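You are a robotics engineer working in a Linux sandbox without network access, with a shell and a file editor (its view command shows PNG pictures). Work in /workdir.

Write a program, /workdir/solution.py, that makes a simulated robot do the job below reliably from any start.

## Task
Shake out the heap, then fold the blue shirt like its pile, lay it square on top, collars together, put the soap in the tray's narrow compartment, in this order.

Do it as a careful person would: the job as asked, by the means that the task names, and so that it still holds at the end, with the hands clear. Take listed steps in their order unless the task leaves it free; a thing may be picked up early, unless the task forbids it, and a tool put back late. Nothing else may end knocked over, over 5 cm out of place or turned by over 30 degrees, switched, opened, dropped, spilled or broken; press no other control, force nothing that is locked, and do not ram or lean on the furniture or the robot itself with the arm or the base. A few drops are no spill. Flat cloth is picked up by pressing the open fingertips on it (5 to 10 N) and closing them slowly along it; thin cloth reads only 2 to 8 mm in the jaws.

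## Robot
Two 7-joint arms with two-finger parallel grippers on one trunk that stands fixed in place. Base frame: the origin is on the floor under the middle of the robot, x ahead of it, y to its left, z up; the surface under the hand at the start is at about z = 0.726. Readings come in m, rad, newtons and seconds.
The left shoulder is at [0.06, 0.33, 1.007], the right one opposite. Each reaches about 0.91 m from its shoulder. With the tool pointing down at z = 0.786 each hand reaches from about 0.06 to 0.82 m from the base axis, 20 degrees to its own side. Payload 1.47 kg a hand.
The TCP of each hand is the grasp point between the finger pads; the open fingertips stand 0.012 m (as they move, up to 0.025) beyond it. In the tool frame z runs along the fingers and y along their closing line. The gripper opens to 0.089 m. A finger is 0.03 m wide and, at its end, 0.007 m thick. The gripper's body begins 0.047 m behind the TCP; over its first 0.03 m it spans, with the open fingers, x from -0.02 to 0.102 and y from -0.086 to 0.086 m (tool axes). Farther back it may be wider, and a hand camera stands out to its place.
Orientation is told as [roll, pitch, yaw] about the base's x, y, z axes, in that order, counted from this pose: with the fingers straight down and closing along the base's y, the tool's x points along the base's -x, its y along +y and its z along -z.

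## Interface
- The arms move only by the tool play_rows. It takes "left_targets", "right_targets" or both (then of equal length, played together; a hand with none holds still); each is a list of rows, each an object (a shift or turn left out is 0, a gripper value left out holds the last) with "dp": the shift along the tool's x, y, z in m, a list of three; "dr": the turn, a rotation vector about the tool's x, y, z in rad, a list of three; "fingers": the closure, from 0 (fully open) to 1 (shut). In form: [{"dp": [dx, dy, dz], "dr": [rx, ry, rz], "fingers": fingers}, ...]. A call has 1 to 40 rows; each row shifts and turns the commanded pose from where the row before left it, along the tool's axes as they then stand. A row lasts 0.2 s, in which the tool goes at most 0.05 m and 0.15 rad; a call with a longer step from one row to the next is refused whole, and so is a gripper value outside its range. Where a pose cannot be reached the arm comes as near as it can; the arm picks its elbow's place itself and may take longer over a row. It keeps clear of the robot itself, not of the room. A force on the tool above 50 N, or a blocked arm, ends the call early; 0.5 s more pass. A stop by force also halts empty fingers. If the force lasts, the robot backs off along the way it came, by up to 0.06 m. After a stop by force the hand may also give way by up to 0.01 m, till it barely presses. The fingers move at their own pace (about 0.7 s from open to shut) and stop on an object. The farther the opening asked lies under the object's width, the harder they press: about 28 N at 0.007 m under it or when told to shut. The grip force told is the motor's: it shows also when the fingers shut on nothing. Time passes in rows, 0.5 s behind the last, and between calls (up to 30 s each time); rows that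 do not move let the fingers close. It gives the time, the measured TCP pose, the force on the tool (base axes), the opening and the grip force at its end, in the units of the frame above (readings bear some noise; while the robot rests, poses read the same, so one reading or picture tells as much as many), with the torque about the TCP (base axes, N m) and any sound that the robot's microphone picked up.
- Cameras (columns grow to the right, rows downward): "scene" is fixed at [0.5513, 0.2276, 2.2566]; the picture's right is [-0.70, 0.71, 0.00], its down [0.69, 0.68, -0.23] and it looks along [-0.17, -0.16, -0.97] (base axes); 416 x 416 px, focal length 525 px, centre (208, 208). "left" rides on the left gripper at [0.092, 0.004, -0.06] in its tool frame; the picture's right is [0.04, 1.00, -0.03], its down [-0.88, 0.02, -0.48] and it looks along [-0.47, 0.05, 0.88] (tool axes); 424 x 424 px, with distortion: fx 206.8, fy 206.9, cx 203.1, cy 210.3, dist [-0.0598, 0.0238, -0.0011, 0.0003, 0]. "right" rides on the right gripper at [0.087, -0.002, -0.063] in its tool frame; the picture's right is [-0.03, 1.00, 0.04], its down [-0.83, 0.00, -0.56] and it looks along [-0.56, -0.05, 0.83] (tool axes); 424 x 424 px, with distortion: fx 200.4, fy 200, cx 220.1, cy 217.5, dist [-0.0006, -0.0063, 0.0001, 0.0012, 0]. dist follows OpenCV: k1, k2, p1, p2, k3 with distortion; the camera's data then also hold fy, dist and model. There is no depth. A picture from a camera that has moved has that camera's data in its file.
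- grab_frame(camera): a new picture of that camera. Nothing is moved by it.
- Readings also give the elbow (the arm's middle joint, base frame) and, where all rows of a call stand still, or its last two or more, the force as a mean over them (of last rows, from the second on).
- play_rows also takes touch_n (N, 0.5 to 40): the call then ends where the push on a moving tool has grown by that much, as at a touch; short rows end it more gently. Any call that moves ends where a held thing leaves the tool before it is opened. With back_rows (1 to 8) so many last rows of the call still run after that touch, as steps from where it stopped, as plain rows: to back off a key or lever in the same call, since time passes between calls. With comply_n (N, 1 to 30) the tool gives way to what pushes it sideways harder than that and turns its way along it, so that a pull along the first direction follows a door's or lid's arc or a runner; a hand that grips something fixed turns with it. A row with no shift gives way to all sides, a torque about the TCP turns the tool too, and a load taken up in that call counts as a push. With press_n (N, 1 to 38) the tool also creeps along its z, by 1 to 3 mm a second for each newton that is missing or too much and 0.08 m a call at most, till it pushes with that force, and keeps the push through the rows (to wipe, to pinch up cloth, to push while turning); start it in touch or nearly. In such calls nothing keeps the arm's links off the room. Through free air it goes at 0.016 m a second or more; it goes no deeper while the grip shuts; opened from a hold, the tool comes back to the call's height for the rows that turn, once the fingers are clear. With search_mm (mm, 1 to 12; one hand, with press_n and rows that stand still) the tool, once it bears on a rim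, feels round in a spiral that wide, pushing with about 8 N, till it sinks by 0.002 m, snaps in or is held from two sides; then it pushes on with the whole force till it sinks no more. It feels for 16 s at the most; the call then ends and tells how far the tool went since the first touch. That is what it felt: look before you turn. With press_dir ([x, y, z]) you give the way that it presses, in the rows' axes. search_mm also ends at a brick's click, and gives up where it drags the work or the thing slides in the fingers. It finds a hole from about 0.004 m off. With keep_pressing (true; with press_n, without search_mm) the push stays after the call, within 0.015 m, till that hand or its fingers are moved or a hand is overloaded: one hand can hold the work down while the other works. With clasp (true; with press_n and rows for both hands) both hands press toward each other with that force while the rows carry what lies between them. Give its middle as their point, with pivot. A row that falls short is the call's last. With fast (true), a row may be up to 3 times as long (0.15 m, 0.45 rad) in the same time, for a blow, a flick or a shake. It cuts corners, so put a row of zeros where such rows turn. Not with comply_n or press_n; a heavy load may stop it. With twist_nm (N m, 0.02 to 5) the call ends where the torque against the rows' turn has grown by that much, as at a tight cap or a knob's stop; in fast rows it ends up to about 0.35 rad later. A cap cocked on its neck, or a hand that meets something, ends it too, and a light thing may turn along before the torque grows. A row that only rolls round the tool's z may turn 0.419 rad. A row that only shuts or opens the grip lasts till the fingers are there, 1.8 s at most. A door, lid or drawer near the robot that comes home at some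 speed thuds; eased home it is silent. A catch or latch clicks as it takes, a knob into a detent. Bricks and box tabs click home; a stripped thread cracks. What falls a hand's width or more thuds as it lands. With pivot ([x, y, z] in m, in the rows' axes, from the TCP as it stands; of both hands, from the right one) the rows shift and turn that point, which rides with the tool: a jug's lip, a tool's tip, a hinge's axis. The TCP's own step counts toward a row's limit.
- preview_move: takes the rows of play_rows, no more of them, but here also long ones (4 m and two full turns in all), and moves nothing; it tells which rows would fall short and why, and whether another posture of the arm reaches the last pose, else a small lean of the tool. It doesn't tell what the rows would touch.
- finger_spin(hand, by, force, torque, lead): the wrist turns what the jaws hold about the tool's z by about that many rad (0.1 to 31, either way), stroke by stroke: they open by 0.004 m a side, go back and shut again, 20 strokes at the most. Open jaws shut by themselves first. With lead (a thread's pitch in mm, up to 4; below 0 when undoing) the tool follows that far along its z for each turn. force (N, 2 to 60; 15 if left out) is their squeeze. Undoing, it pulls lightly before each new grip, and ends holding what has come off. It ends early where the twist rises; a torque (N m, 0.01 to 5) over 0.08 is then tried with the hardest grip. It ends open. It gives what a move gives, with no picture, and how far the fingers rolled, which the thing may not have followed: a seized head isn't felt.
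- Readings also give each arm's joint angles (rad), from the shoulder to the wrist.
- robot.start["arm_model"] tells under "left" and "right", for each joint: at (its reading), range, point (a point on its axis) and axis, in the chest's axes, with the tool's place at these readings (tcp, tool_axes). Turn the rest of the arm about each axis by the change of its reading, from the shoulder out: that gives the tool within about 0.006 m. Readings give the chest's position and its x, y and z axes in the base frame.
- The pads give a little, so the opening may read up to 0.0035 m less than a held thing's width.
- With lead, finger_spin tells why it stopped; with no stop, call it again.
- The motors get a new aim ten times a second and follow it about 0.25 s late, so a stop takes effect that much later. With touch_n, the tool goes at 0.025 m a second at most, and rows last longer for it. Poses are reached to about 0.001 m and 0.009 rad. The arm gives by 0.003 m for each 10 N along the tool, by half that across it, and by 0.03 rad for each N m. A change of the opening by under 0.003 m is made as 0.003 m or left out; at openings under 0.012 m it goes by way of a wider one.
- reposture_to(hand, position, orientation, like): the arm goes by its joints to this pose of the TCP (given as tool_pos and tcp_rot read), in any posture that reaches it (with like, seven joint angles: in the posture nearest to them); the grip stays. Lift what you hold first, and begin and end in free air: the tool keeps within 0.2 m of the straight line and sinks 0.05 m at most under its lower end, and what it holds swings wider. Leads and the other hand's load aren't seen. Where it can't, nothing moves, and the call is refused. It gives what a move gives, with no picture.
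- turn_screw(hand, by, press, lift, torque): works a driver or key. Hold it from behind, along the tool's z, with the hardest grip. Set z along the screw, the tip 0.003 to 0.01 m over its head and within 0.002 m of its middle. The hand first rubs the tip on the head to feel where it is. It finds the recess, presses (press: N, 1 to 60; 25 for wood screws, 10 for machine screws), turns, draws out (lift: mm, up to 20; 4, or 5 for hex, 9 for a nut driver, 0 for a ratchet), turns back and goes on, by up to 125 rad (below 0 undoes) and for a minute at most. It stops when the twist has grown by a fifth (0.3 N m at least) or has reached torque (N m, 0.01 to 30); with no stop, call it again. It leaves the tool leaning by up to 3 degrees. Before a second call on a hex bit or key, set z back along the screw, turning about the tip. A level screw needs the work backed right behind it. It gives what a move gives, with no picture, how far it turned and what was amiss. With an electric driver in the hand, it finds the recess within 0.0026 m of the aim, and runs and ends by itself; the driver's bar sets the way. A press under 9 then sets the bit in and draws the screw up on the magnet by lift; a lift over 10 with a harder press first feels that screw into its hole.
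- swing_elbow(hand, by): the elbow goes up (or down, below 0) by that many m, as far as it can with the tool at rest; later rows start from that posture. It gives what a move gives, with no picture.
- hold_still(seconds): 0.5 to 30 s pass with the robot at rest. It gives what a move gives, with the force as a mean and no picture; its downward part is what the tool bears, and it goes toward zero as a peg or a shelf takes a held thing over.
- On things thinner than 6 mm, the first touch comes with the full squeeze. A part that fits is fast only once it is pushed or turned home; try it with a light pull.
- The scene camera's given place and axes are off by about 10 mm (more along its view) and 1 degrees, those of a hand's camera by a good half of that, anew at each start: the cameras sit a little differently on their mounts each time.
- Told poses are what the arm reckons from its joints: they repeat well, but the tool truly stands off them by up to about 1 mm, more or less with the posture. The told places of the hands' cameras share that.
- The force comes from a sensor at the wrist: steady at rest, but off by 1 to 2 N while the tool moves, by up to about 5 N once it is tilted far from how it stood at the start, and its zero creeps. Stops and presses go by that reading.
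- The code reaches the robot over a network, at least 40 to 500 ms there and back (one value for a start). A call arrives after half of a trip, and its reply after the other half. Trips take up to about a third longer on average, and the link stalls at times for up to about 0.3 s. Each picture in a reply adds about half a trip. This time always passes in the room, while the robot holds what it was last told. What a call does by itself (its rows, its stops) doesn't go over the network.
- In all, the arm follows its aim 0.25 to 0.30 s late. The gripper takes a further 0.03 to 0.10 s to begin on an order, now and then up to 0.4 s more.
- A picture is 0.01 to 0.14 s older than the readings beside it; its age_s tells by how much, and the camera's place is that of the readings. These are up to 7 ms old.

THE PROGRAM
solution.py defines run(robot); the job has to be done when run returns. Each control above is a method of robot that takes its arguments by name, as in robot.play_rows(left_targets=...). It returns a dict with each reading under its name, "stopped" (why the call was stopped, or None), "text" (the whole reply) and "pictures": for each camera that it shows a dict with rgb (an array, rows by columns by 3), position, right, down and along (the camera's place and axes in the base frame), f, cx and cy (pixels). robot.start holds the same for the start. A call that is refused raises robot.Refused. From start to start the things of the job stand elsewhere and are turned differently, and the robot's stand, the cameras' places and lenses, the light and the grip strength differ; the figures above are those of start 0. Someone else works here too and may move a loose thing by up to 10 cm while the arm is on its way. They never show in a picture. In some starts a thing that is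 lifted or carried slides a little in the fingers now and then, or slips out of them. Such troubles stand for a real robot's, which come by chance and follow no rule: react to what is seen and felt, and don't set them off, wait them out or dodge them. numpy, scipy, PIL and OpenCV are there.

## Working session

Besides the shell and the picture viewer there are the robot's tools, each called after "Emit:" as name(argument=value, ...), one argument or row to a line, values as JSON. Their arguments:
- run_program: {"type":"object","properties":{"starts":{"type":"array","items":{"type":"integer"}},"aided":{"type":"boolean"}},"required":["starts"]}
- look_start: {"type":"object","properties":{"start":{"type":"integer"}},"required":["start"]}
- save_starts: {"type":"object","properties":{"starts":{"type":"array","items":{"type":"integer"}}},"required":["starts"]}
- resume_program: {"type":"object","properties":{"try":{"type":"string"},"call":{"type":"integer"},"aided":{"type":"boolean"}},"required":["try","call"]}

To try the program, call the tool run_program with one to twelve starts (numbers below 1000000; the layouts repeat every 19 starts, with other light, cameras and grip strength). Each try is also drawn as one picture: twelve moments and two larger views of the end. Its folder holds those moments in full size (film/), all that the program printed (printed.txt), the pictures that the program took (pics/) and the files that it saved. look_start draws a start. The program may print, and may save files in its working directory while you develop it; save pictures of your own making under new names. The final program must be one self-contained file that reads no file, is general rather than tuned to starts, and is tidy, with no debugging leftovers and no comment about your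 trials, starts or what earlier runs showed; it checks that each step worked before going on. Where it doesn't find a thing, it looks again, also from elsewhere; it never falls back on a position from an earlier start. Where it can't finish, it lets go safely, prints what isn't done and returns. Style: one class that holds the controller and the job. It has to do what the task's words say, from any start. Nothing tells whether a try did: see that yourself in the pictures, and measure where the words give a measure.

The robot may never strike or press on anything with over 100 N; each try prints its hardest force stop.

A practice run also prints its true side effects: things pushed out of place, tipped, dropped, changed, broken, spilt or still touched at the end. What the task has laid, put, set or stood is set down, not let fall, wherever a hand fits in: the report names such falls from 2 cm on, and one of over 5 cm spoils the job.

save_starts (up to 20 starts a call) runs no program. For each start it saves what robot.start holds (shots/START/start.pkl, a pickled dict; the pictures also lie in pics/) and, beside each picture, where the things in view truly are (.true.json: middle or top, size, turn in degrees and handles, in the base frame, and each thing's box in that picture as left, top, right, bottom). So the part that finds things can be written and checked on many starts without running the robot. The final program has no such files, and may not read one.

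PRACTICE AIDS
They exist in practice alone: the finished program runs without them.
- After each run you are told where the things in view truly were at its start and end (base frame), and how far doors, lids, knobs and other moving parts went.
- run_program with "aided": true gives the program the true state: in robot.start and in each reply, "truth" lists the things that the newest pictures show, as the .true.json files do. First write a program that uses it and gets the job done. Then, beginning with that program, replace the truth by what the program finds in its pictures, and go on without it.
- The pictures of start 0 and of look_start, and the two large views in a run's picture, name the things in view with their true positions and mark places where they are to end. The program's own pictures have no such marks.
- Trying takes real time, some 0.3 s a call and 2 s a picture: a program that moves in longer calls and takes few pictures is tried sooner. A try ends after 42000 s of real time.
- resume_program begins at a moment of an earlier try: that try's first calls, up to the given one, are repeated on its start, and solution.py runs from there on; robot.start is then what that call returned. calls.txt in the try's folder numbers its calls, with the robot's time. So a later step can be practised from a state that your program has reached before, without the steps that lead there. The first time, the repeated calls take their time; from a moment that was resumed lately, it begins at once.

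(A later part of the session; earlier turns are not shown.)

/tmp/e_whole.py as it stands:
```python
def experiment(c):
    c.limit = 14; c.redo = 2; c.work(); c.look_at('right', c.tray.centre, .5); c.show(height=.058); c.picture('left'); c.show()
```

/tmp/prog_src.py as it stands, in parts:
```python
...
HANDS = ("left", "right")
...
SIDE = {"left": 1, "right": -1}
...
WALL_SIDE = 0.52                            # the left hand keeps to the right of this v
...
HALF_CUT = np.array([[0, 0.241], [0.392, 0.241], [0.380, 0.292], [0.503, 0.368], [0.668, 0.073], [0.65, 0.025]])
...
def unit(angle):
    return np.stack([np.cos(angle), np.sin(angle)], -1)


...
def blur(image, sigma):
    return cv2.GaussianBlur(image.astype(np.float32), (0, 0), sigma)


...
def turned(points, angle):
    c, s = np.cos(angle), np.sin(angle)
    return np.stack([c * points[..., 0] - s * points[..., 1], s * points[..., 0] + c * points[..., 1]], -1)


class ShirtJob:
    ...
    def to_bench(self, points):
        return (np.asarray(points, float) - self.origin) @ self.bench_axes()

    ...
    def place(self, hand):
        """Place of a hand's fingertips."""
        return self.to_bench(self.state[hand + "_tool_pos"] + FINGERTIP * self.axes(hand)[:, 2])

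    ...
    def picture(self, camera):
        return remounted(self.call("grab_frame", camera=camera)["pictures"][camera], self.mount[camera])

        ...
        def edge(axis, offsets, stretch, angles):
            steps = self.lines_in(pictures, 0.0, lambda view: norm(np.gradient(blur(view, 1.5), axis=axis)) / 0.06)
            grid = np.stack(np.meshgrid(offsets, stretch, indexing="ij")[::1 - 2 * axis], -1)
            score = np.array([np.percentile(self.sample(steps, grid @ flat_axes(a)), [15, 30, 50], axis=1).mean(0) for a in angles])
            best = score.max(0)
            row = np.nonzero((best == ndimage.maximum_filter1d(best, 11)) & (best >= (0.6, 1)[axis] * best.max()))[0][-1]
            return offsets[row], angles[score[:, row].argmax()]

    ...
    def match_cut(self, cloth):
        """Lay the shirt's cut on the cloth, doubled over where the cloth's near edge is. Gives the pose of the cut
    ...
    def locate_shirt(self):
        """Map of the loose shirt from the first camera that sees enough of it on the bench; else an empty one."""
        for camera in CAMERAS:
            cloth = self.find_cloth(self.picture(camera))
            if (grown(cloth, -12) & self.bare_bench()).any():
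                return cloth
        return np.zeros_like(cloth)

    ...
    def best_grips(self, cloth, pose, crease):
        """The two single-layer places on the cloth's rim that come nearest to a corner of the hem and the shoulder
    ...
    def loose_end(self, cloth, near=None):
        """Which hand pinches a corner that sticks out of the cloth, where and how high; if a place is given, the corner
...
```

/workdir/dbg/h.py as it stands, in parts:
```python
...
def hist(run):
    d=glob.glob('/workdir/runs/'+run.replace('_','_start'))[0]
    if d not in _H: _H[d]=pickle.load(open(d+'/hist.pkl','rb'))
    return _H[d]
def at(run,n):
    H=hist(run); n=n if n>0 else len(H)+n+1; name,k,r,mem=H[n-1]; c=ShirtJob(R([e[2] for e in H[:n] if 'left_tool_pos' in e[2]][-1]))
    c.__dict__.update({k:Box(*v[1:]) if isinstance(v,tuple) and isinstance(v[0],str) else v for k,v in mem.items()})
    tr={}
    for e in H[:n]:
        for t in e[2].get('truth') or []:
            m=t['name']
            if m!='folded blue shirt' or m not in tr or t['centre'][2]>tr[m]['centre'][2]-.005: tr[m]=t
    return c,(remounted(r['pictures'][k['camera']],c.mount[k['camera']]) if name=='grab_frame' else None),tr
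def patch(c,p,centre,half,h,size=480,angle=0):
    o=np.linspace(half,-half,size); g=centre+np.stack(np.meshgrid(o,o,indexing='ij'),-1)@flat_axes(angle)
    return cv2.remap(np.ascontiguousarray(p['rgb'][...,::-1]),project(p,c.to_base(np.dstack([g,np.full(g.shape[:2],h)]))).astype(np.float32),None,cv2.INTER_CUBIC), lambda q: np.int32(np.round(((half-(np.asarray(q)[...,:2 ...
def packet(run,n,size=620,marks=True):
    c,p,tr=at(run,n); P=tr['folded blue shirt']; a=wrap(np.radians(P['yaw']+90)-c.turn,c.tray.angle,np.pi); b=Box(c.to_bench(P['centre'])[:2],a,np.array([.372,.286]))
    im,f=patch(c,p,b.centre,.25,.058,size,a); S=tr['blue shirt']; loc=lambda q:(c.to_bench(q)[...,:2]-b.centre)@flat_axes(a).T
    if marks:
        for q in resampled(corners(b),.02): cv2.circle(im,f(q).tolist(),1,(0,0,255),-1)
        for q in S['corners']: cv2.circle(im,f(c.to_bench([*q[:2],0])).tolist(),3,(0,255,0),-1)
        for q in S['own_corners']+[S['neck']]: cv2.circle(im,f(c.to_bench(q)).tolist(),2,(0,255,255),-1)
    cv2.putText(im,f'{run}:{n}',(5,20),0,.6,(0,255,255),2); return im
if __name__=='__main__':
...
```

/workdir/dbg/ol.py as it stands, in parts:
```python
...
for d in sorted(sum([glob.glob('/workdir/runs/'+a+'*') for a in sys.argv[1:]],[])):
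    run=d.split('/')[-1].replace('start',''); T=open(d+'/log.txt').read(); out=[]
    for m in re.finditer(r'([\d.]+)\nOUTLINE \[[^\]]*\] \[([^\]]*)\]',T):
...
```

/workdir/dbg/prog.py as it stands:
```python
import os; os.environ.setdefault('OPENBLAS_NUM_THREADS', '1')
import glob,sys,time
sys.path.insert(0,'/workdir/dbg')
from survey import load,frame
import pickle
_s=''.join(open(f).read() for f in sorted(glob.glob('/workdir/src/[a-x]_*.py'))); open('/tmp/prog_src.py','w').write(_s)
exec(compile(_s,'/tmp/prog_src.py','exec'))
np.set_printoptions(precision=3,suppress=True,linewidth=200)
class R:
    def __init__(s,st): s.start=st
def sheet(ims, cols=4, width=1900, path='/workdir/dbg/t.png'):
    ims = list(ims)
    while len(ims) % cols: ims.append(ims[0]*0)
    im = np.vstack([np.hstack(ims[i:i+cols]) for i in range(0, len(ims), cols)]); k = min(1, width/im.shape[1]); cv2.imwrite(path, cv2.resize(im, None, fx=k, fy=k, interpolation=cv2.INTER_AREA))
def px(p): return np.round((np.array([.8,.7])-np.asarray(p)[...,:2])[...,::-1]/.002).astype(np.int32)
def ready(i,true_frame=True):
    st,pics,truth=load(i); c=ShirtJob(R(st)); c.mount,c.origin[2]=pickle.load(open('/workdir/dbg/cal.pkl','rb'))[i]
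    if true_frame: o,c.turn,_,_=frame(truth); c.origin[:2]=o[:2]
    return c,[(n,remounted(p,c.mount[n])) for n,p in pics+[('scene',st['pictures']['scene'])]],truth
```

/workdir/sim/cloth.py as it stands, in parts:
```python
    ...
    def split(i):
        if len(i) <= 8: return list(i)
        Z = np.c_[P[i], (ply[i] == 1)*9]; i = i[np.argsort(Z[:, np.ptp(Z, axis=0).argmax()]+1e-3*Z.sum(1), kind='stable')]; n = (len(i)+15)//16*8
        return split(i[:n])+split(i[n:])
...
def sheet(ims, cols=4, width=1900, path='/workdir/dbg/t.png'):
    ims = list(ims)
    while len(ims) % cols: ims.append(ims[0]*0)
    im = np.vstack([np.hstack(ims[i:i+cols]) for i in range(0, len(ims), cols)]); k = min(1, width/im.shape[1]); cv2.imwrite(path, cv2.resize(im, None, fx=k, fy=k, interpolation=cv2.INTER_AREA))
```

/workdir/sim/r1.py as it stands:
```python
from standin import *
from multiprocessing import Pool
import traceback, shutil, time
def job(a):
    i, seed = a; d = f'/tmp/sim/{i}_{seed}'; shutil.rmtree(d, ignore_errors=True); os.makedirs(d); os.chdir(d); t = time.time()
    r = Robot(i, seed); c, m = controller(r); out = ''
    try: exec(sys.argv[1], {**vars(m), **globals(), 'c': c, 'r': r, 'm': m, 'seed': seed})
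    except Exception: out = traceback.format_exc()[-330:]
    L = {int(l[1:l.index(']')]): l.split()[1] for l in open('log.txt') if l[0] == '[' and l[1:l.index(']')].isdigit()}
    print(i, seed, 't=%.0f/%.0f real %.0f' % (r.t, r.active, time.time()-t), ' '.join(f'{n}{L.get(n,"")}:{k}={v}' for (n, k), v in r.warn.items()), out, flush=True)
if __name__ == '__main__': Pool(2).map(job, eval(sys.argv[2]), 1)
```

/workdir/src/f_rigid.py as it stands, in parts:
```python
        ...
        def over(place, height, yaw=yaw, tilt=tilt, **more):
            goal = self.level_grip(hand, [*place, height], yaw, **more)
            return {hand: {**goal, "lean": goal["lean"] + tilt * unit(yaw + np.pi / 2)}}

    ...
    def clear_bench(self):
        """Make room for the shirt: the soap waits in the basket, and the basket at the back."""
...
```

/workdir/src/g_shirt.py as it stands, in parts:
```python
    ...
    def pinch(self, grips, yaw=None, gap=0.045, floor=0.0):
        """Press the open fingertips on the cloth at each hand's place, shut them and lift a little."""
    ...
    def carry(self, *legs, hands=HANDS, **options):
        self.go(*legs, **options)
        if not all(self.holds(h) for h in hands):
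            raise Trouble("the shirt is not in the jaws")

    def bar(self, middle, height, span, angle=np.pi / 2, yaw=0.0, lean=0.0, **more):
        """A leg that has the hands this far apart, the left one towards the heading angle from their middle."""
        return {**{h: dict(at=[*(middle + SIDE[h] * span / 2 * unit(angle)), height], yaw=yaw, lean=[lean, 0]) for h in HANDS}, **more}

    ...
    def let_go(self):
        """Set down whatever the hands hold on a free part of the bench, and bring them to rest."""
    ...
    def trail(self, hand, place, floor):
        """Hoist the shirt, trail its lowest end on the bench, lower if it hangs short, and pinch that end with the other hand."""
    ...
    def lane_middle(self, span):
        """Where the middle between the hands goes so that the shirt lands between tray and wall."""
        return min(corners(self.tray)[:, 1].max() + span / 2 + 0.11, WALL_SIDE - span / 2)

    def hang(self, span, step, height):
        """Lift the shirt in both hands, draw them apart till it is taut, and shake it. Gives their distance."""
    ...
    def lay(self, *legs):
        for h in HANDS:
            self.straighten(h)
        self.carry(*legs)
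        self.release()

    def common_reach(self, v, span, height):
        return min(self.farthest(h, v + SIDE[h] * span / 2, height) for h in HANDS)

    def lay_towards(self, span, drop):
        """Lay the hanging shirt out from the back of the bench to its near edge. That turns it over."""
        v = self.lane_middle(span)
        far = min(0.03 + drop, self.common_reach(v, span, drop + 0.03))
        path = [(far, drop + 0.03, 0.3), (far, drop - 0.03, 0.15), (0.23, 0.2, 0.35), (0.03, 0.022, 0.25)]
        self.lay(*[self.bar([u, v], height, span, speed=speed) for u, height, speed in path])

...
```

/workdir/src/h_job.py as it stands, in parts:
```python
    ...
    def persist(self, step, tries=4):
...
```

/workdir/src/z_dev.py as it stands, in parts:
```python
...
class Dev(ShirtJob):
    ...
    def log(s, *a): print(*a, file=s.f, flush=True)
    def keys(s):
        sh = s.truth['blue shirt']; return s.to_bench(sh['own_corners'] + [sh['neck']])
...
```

```bash
cd /workdir/dbg; cat > /tmp/v.py <<'E'
from h import *
ims=[]
for n in (96,109,125,150,164,177,191,209,234):
    c,p,tr=at('032_171',n); im,f=patch(c,p,np.array([.3,.13]),.43,.005,620)
    g=cv2.cvtColor(im,cv2.COLOR_BGR2GRAY).astype(np.float32); g=np.clip(128+(np.log(g+5)-blur(np.log(g+5),25))*500,0,255).astype(np.uint8)
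    im=cv2.cvtColor(g,cv2.COLOR_GRAY2BGR); cv2.putText(im,str(n),(5,20),0,.6,(0,255,255),2); ims.append(im)
sheet(ims,3)
E
PYTHONPATH=. python3 /tmp/v.py; cd ..; ./lg 032_171 72 125 | cut -c1-170
```

```text
[72] pic left spread_shirt/locate_shirt
[75] hoist/pinch 15s t=134.2 l:[.313 .176 .005] w=44.9 [-.6 .4 2.8]
[76] hoist/pinch 27s t=135.1 l:[.313 .176 .004] w=45.3 [-1.1 .6 4.9]
[77] hoist/pinch 65s t=137.9 l:[.312 .176 .031] w=4.4 [-.4 -.1 .6]
[78] trail/hoist 89s t=141.4 l:[.238 . .819] w=4.4 [-.8 .2 -3.3]
[79] hoist/shake 47s t=143.7 l:[.238 -. .819] w=4.4 [-.7 . -3.3]
[80] untangle/trail 83s t=147.3 l:[.242 .459 .361] w=4.4 [-.3 -.4 -.7]
[81] pic right untangle/trail
[83] trail/pinch 44s t=151.9 r:[.2 -.012 .004] w=45.5 [-.1 .5 2.6]
[84] trail/pinch 20s t=152.8 r:[.201 -.012 .003] w=45.5 [-.9 -.5 5.1]
[85] trail/pinch 187s t=159.7 r:[.2 -.012 .031] w=6.4 [-.1 .1 .3]
[86] untangle/hang 76s t=162.8 l:[.25 .362 .648] w=4.4 [-1.2 1.2 -1.] r:[.251 -.119 .65] w=6.0 [1. 1.4 -1.4]
[87] untangle/hang 42s t=164.5 l:[.25 .421 .651] w=4.4 [-1.2 1.2 -1.1] r:[.25 -.12 .649] w=6.0 [1. 1.4 -1.6]
[88] untangle/hang 36s t=166.2 l:[.25 .481 .65] w=4.4 [-1.4 1.4 -.7] r:[.251 -.118 .65] w=6.0 [.9 1.8 -1.]
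[89] untangle/hang 38s t=167.8 l:[.25 .521 .651] w=4.4 [-1.2 1.2 -.6] r:[.25 -.14 .65] w=6.0 [.8 1.8 -1.6]
[90] untangle/hang 21s t=168.8 l:[.251 .518 .649] w=4.4 [-1. -1. -.7] r:[.25 -.199 .65] w=6.4 [.7 3.4 -1.9]
[91] hang/shake 43s t=170.8 l:[.251 .519 .649] w=4.4 [-1.6 -.5 -.7] r:[.25 -.2 .651] w=6.4 [.8 3.3 -1.5]
[92] lay_towards/lay 117s t=175.5 l:[.031 .524 .023] w=4.4 [-.1 -2.7 -.1] r:[.033 -.203 .021] w=6.4 [.3 3. .3]
[93] lay/release 35s t=178.3 l:[.031 .525 .163] w=88.8 [-.3 .3 .1] r:[.033 -.202 .16] w=88.8 [-.2 .4 .]
[96] pic left spread_shirt/locate_shirt
FIT [-.175 -.077 .797] -.014 .20
 best_grips ({'left': ([.388, .172]), 'right': ([.014, -.202])}, (.5254904761205413), (.05824642249980884))
[99] spread_shirt/pinch 20s t=192.3 l:[.388 .173 .002] w=44.9 [-.1 .2 .9] r:[.015 -.202 .003] w=45.5 [-.1 -.1 4.4]
[100] spread_shirt/pinch 20s t=193.2 l:[.388 .172 .001] w=44.9 [-2. 1.1 5.5] r:[.015 -.201 .003] w=45.5 [-.3 .5 6.4]
[101] spread_shirt/pinch 104s t=196.4 l:[.388 .172 .027] w=3.7 [-.1 -.1 .4] r:[.014 -.201 .03] w=4.8 [.3 .9 .]
[102] spread_shirt/hang 60s t=198.9 l:[.247 .385 .672] w=3.7 [-1.4 1.2 -.9] r:[.251 -.116 .67] w=4.8 [.4 1.7 -1.1]
[103] spread_shirt/hang 18s t=199.8 l:[.251 .415 .669] w=3.7 [-1.6 -.4 -1.6] r:[.251 -.118 .67] w=4.8 [.8 3. -1.5]
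[104] hang/shake 46s t=201.8 l:[.251 .416 .669] w=3.7 [-1.4 -.5 -.7] r:[.25 -.118 .669] w=4.8 [.6 3.8 -1.6]
[105] lay_towards/lay 129s t=206.7 l:[.031 .42 .022] w=3.7 [.3 -2.2 -.2] r:[.033 -.117 .022] w=4.8 [.2 2. .9]
[106] lay/release 51s t=209.4 l:[.031 .422 .161] w=88.8 [-.3 .3 -.1] r:[.033 -.116 .161] w=88.8 [-.3 .3 .]
[109] pic left spread_shirt/locate_shirt
FIT [.125 -.124 1.444] -.006 .39
 best_grips ({'left': ([.416, .402]), 'right': ([.314, -.082])}, (.5374884578350875), (.14418439483681633))
[111] pic left front_shows/look_at
NECK .68 False
[114] spread_shirt/pinch 14s t=226.6 l:[.416 .402 .] w=45.3 [1.2 -. 3.8] r:[.314 -.082 .002] w=44.9 [-.1 . 2.2]
[115] spread_shirt/pinch 19s t=227.5 l:[.416 .402 .001] w=45.3 [-.5 . 2.5] r:[.314 -.082 .001] w=44.9 [-.8 .2 4.6]
[116] spread_shirt/pinch 20s t=228.4 l:[.416 .402 .] w=45.5 [-2. -.1 5.] r:[.314 -.081 .001] w=45.3 [-1.9 .2 6.2]
[117] spread_shirt/pinch 85s t=231.7 l:[.414 .4 .023] w=3.9 [-.7 -1.1 -1.8] r:[.313 -.082 .025] w=5.5 [. 1.4 -.7]
[118] spread_shirt/hang 54s t=233.9 l:[.246 .396 .671] w=3.9 [.5 -4.7 -1.4] r:[.247 -.115 .671] w=5.5 [1.9 8. -3.1]
[119] spread_shirt/hang 19s t=234.8 l:[.25 .373 .672] w=3.9 [-1.1 -1.3 -.9] r:[.249 -.122 .674] w=5.5 [.8 4.1 -1.8]
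[120] hang/shake 45s t=236.8 l:[.25 .373 .671] w=3.9 [-.6 -1.7 -1.3] r:[.249 -.122 .673] w=5.5 [.5 4.1 -1.4]
[121] lay_away/lay 160s t=242.4 l:[.49 .371 .018] w=3.9 [-.4 -1.6 -.1] r:[.491 -.121 .019] w=5.3 [-.1 2.7 .1]
[122] lay/release 46s t=245.5 l:[.49 .371 .159] w=88.8 [-.4 1. -.4] r:[.491 -.122 .159] w=88.3 [.7 .7 -.5]
[125] pic left spread_shirt/locate_shirt
OUTLINE [.329 -.217 1.677] [0 2 3 2 0 -1 -4 2 -15 -7 -5 -4 -7 -6 -10 -11 -10 -8 -7 -6 -4 -9 -15 -21 -19 -20 -10 -6 -3 2 0 -1 -5 -5 -5 -7 -5 -5 -10 -19 -30 -52 -57 -45 -29
 0]Traceback (most recent call last):
  File "/tmp/v.py", line 1, in <module>
    from h import *
  File "/workdir/dbg/h.py", line 1, in <module>
    from prog import *
  File "/workdir/dbg/prog.py", line 4, in <module>
    from survey import load,frame
  File "/workdir/dbg/survey.py", line 1, in <module>
    import pickle,glob,sys,numpy as np,cv2
ModuleNotFoundError: No module named 'cv2'
```

View /workdir/dbg/t.png

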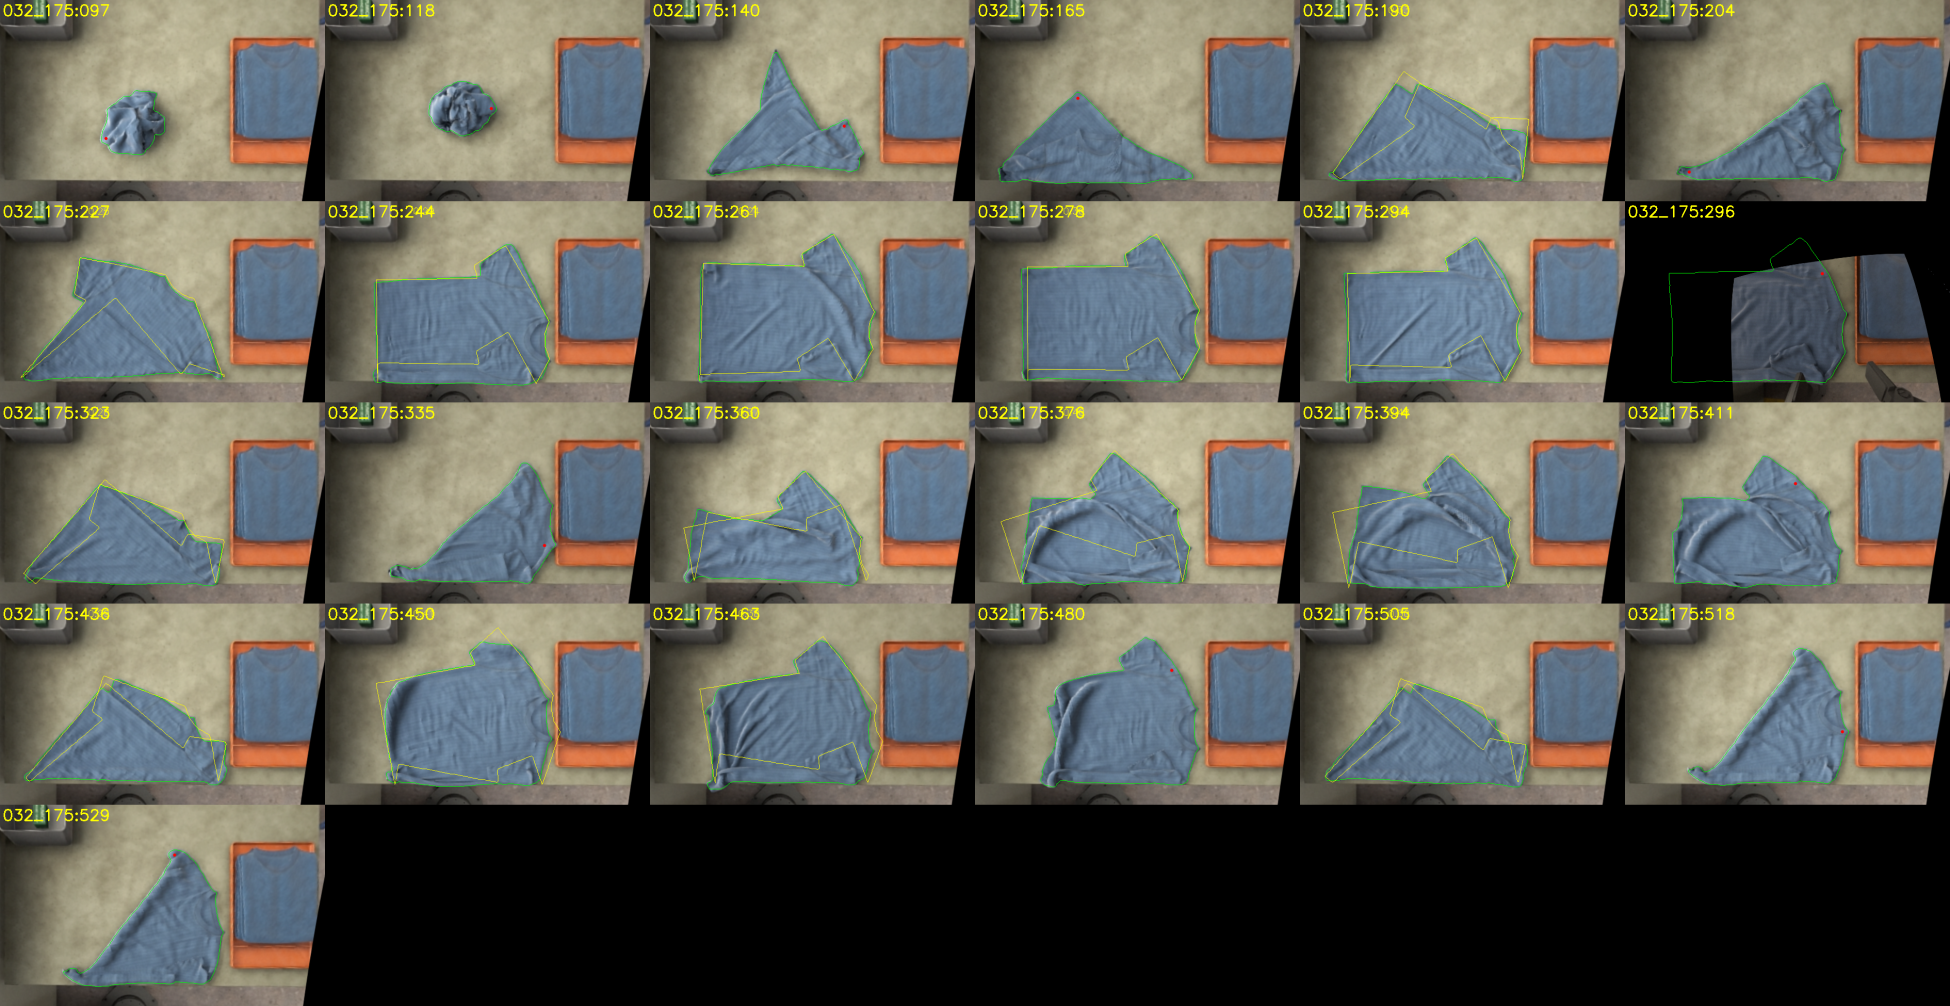

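```bash
cd /workdir/dbg; cat > hp.py <<'E'
from h import *
ims=[]
for a in sys.argv[3:]:
    run,ns=a.split(':')
    for n in map(int,ns.split(',')):
        c,p,tr=at(run,n); im,f=patch(c,p,np.array([.3,.13]),.43,.005,int(sys.argv[2]))
        g=cv2.cvtColor(im,cv2.COLOR_BGR2GRAY).astype(np.float32); g=np.clip(128+(np.log(g+5)-blur(np.log(g+5),25))*400,0,255).astype(np.uint8)
        im=cv2.cvtColor(g,cv2.COLOR_GRAY2BGR)
        if 'blue shirt' in tr:
            S=tr['blue shirt']
            for q in S['own_corners']+[S['neck']]: cv2.circle(im,f(c.to_bench(q)).tolist(),3,(0,255,255),-1)
        L=open(glob.glob('/workdir/runs/'+run.replace('_','_start'))[0]+'/log.txt').read(); i=L.index(f'[{n}] pic'); seg=L[i:].split('\n')[:4]
        import re
        for l in seg:
            if 'best_grips' in l and 'left' in l:
                for q in re.findall(r'\(\[ ?(-?[\d.]+) *, +(-?[\d.]+) *\]\)',l): cv2.circle(im,f(np.array(q,float)).tolist(),4,(0,0,255),-1)
        im=im[int(.08*len(im)):int(.92*len(im))].copy()
        cv2.putText(im,f'{run}:{n}',(5,20),0,.6,(0,255,255),2); ims.append(im)
sheet(ims,int(sys.argv[1]))
E
python3 hp.py 3 620 032_171:96,109,125,150,164,177,191,209,234
```

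```text
(no output)
```

View /workdir/dbg/t.png

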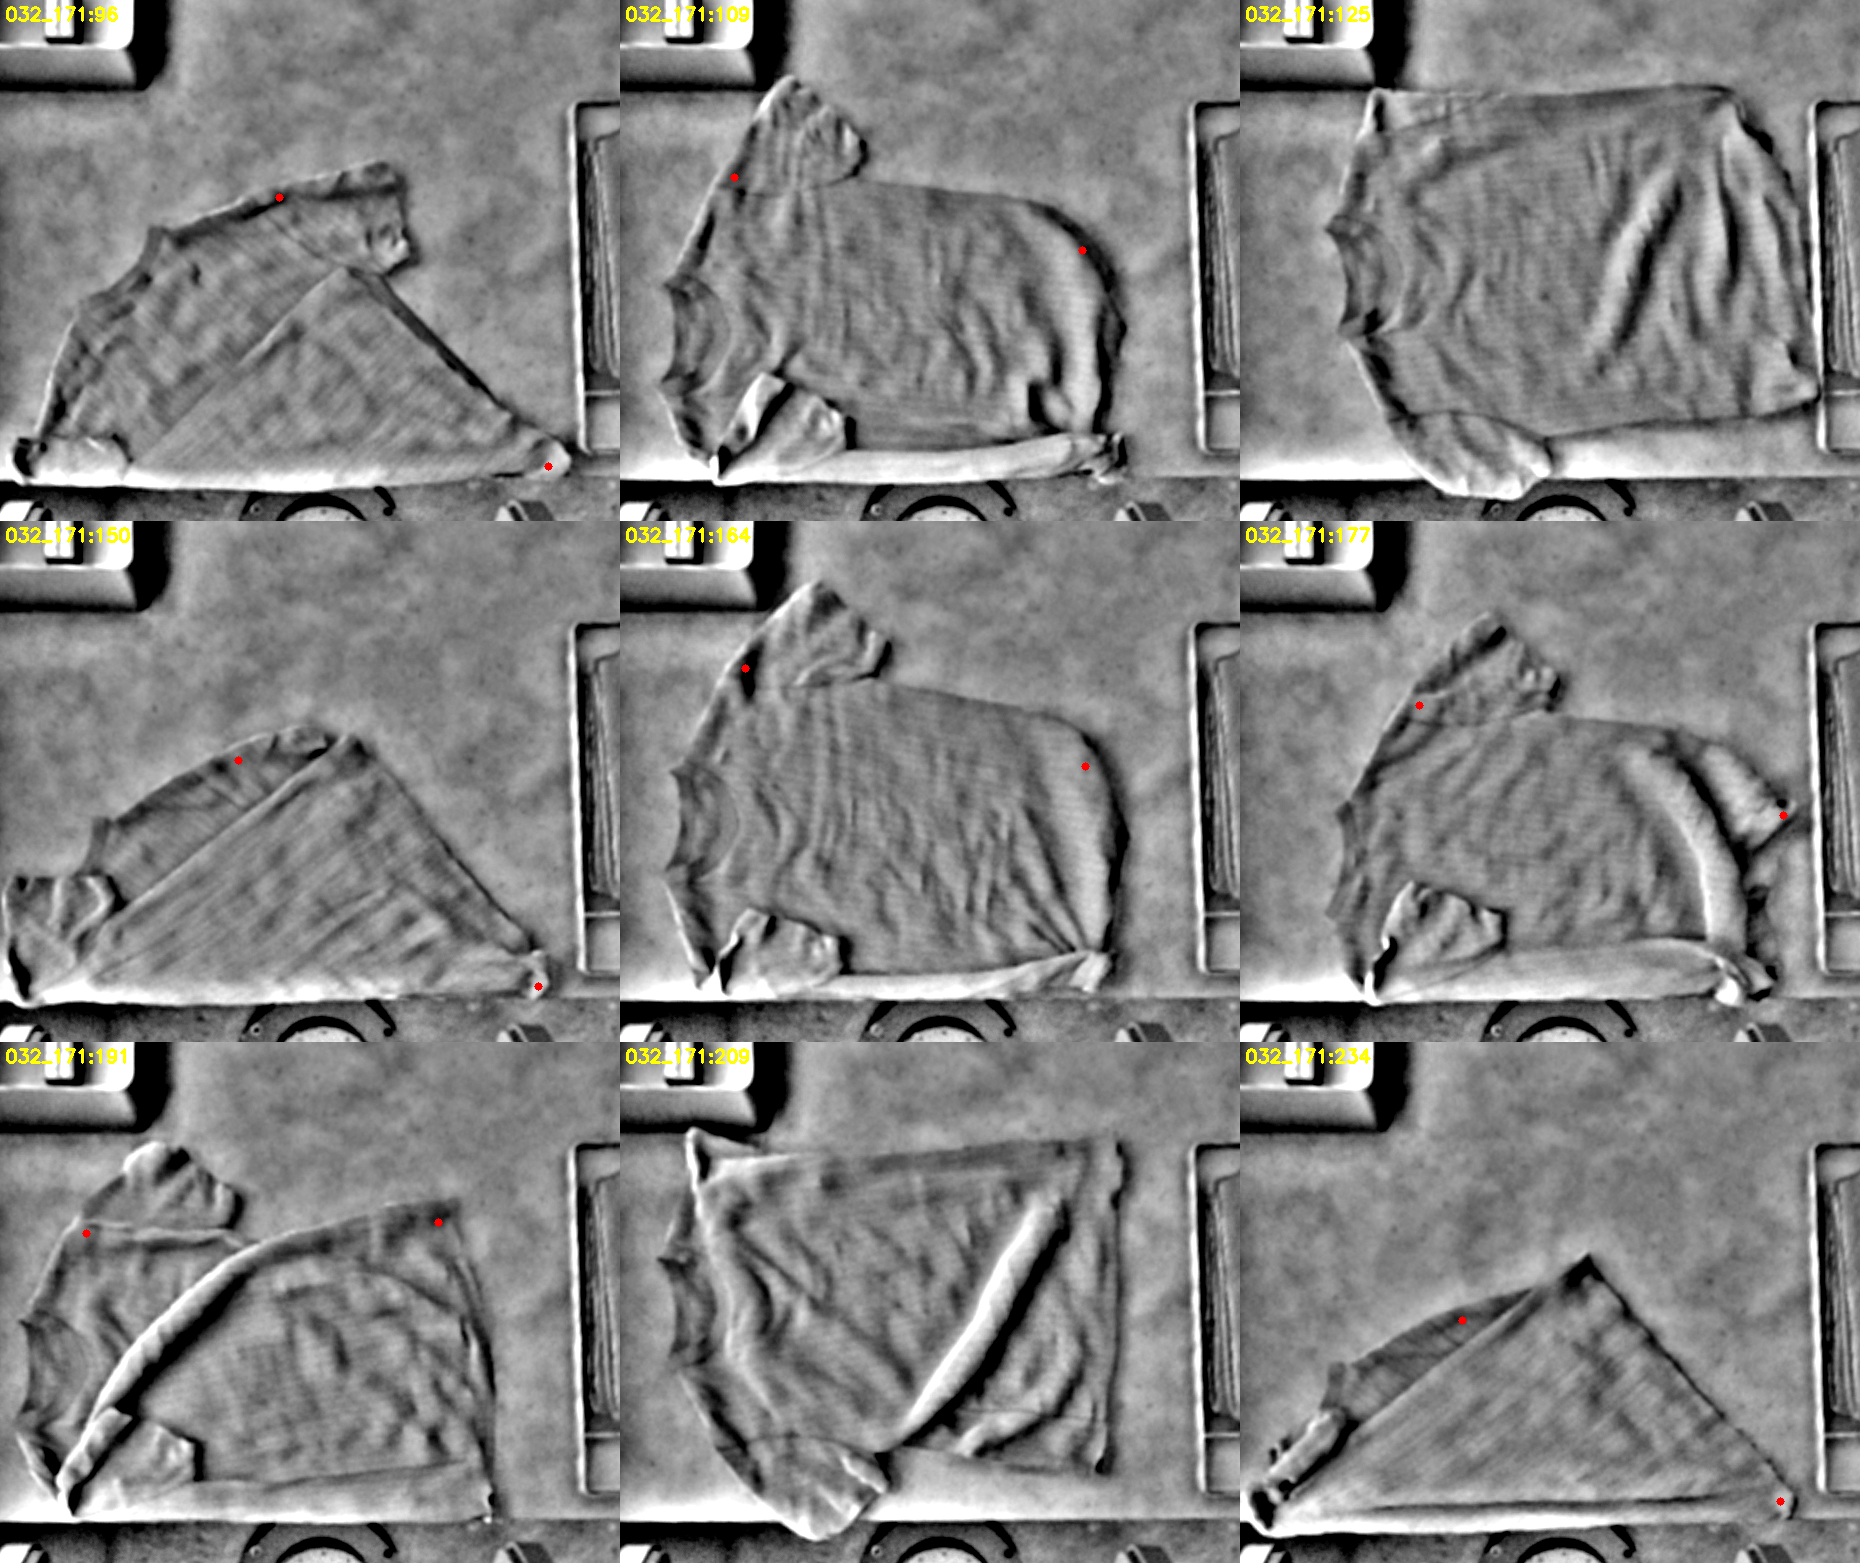

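```bash
cd /workdir/dbg; python3 - <<'E' > /tmp/args
import re
for s in (173,174,176,177,178,179,180,172):
    L=open(f'/workdir/runs/032_start{s}/log.txt').read()
    ns=re.findall(r'\[(\d+)\] pic left spread_shirt/locate_shirt\n(?:FIT|OUTLINE)',L)
    print(f'032_{s}:'+','.join(ns[:3]))
E
python3 hp.py 6 320 $(cat /tmp/args)
```

```text
(no output)
```

View /workdir/dbg/t.png

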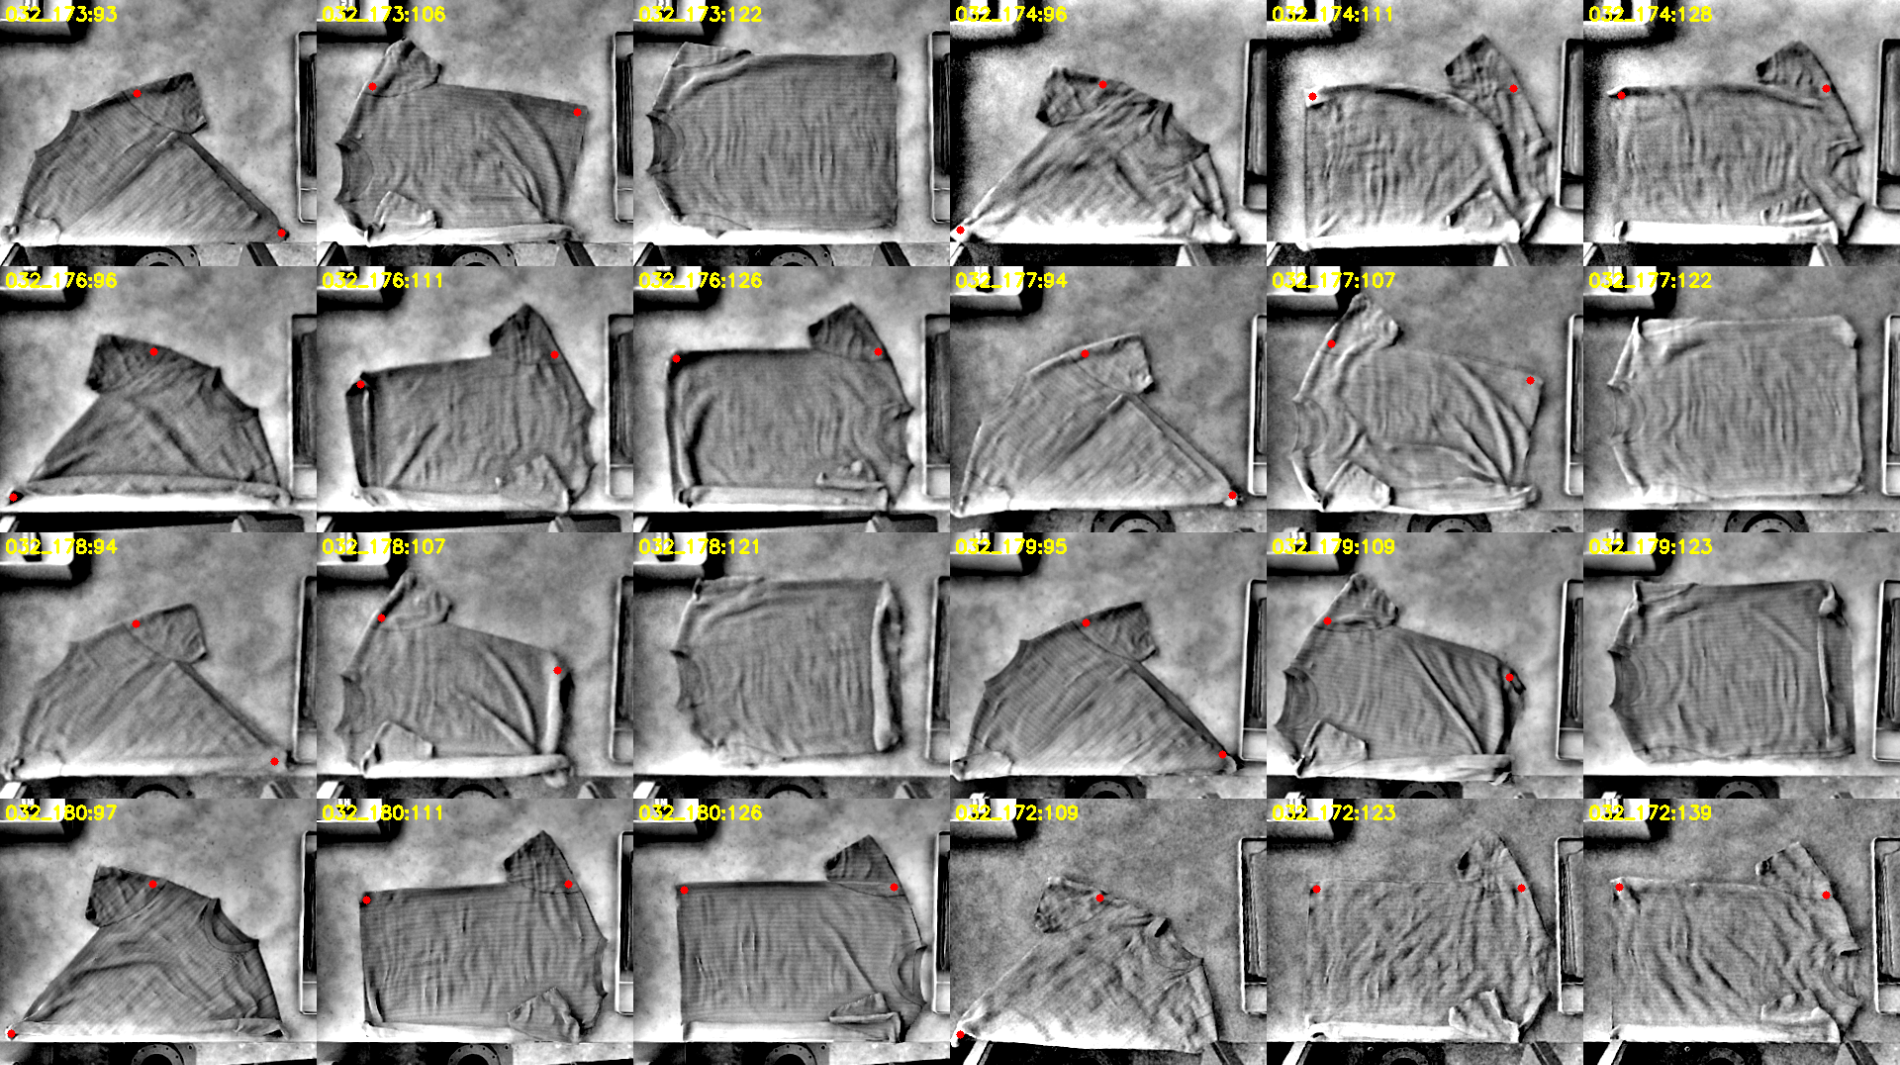

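```bash
cd /workdir; cp -r src /tmp/src_032; cp /tmp/e.py /tmp/e_whole.py; cat > /tmp/e.py <<'E'
def experiment(c):
    c.limit = 30; c.persist(c.survey); c.clear_bench(); k = int(c.state['t']*10); pose = None
    for cycle in range(3):
        cloth = c.locate_shirt(); near = None
        if cycle:
            pose, crease, misfit = c.match_cut(cloth)
            near = max(pose[:2] + turned(HALF_CUT[3] * [[1, 1], [1, -1]], pose[2]), key=lambda p: p[0])
        try:
            c.trail(*c.loose_end(cloth, near)); c.lay_towards(c.hang(0.48, 0.06, 0.65), 0.52)
            cloth = c.locate_shirt(); pose, crease, misfit = c.match_cut(cloth)
            grips, span, doubt = c.best_grips(cloth, pose, crease)
            if not grips or misfit > .55: continue
            side = 1 if grips['left'][0] < grips['right'][0] else -1
            sag = side * (0.07, 0.13)[(k + cycle) % 2]; c.log('SAG', sag)
            c.pinch(grips, floor=0.001)
            span = c.hang(span - 0.02, 0.03, 0.67, 0.0 if cycle == 0 else sag)
            if cycle == 0:
                for s in (0, 0.07, 0.13):
                    if s: c.carry(c.bar([0.25, c.lane_middle(span)], 0.67, span, sag=side*s))
                    c.picture('scene'); c.log('TILT', s, *np.round((c.keys() - c.place('left' if side > 0 else 'right'))*100).tolist())
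            c.lay_towards(span, 0.58, sag)
        except Trouble: c.let_go()
    cloth = c.locate_shirt(); c.best_grips(cloth, *c.match_cut(cloth)[:2])
E
./ed <<'E'
put('''    def bar(self, middle, height, span, angle=np.pi / 2, yaw=0.0, lean=0.0, sag=0.0, **more):
        """A leg that has the hands this far apart, the left one towards the heading angle from their middle.
        sag lowers the left hand, or the right one if it is below zero."""
        half = np.sqrt(span ** 2 - sag ** 2) / 2 * unit(angle)
        return {**{h: dict(at=[*(middle + SIDE[h] * half), height - max(SIDE[h] * sag, 0)], yaw=yaw, lean=[lean, 0]) for h in HANDS}, **more}
''')
rep("def hang(self, span, step, height):","def hang(self, span, step, height, sag=0.0):")
rep("self.lane_middle(span)], height, span)","self.lane_middle(span)], height, span, sag=sag)")
put('''    def lay_towards(self, span, drop, sag=0.0):
        """Lay the hanging shirt out from the back of the bench to its near edge. That turns it over."""
        v = self.lane_middle(span)
        aside = min(sag / 2, WALL_SIDE - v - span / 2)
        far = min(0.03 + drop, self.common_reach(v + aside, span, drop + 0.03))
        path = [(far, drop + 0.03, 1, 0.3), (far, drop - 0.03, 1, 0.15), (0.23, 0.2, 0.5, 0.35), (0.03, 0.022, 0, 0.25)]
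        self.lay(*[self.bar([u, v + share * aside], height, span, sag=share * sag, speed=speed) for u, height, share, speed in path])
''')
E
cd sim; python3 r1.py "c.cleared(); c.persist=lambda *a: None; c.clear_bench=lambda: None; m.experiment(c)" '[(0,0),(2,1)]'; grep -E "TILT|SAG" /tmp/sim/[02]_[01]/log.txt | head -20
```

```text
0 0 t=234/110 real 44  
2 1 t=280/123 real 50  
/tmp/sim/0_0/log.txt:SAG 0.13
/tmp/sim/0_0/log.txt:SAG -0.07
/tmp/sim/2_1/log.txt:SAG 0.07
/tmp/sim/2_1/log.txt:TILT 0 [0.0, 3.0, -39.0] [-1.0, 4.0, 1.0] [5.0, -46.0, -11.0] [-4.0, -40.0, -52.0] [-5.0, -53.0, -21.0]
/tmp/sim/2_1/log.txt:TILT 0.07 [2.0, 1.0, -39.0] [-1.0, 4.0, 1.0] [4.0, -47.0, -5.0] [-1.0, -44.0, -47.0] [-3.0, -54.0, -14.0]
/tmp/sim/2_1/log.txt:TILT 0.13 [-1.0, -0.0, -39.0] [-1.0, 4.0, 1.0] [4.0, -47.0, 1.0] [-4.0, -47.0, -41.0] [-4.0, -55.0, -8.0]
/tmp/sim/2_1/log.txt:SAG 0.13
/tmp/sim/2_1/log.txt:SAG 0.07
```

```bash
cd /workdir; ./ed <<'E'
put('''    def lay_towards(self, span, drop, sag=0.0):
        """Lay the hanging shirt out from the back of the bench to its near edge, the lower hand leading. That turns it over."""
        v = self.lane_middle(span)
        lead = np.array([-abs(sag) / 2, min(sag / 2, WALL_SIDE - v - span / 2)])
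        far = min(0.03 + drop, self.common_reach(v, span, drop + 0.03))
        path = [(far, drop + 0.03, 1, 0.3), (far, drop - 0.03, 1, 0.15), (0.23, 0.2, 0.5, 0.35), (0.03, 0.022, 0, 0.25)]
        self.lay(*[self.bar([u, v] + share * lead, height, span, np.pi / 2 + share * sag / span, sag=share * sag, speed=speed)
                   for u, height, share, speed in path])
''')
E
cd sim; python3 r1.py "c.cleared(); c.persist=lambda *a: None; c.clear_bench=lambda: None; m.experiment(c)" '[(0,0),(2,1)]'
```

```text
0 0 t=204/99 real 39  
2 1 t=278/122 real 47  
```

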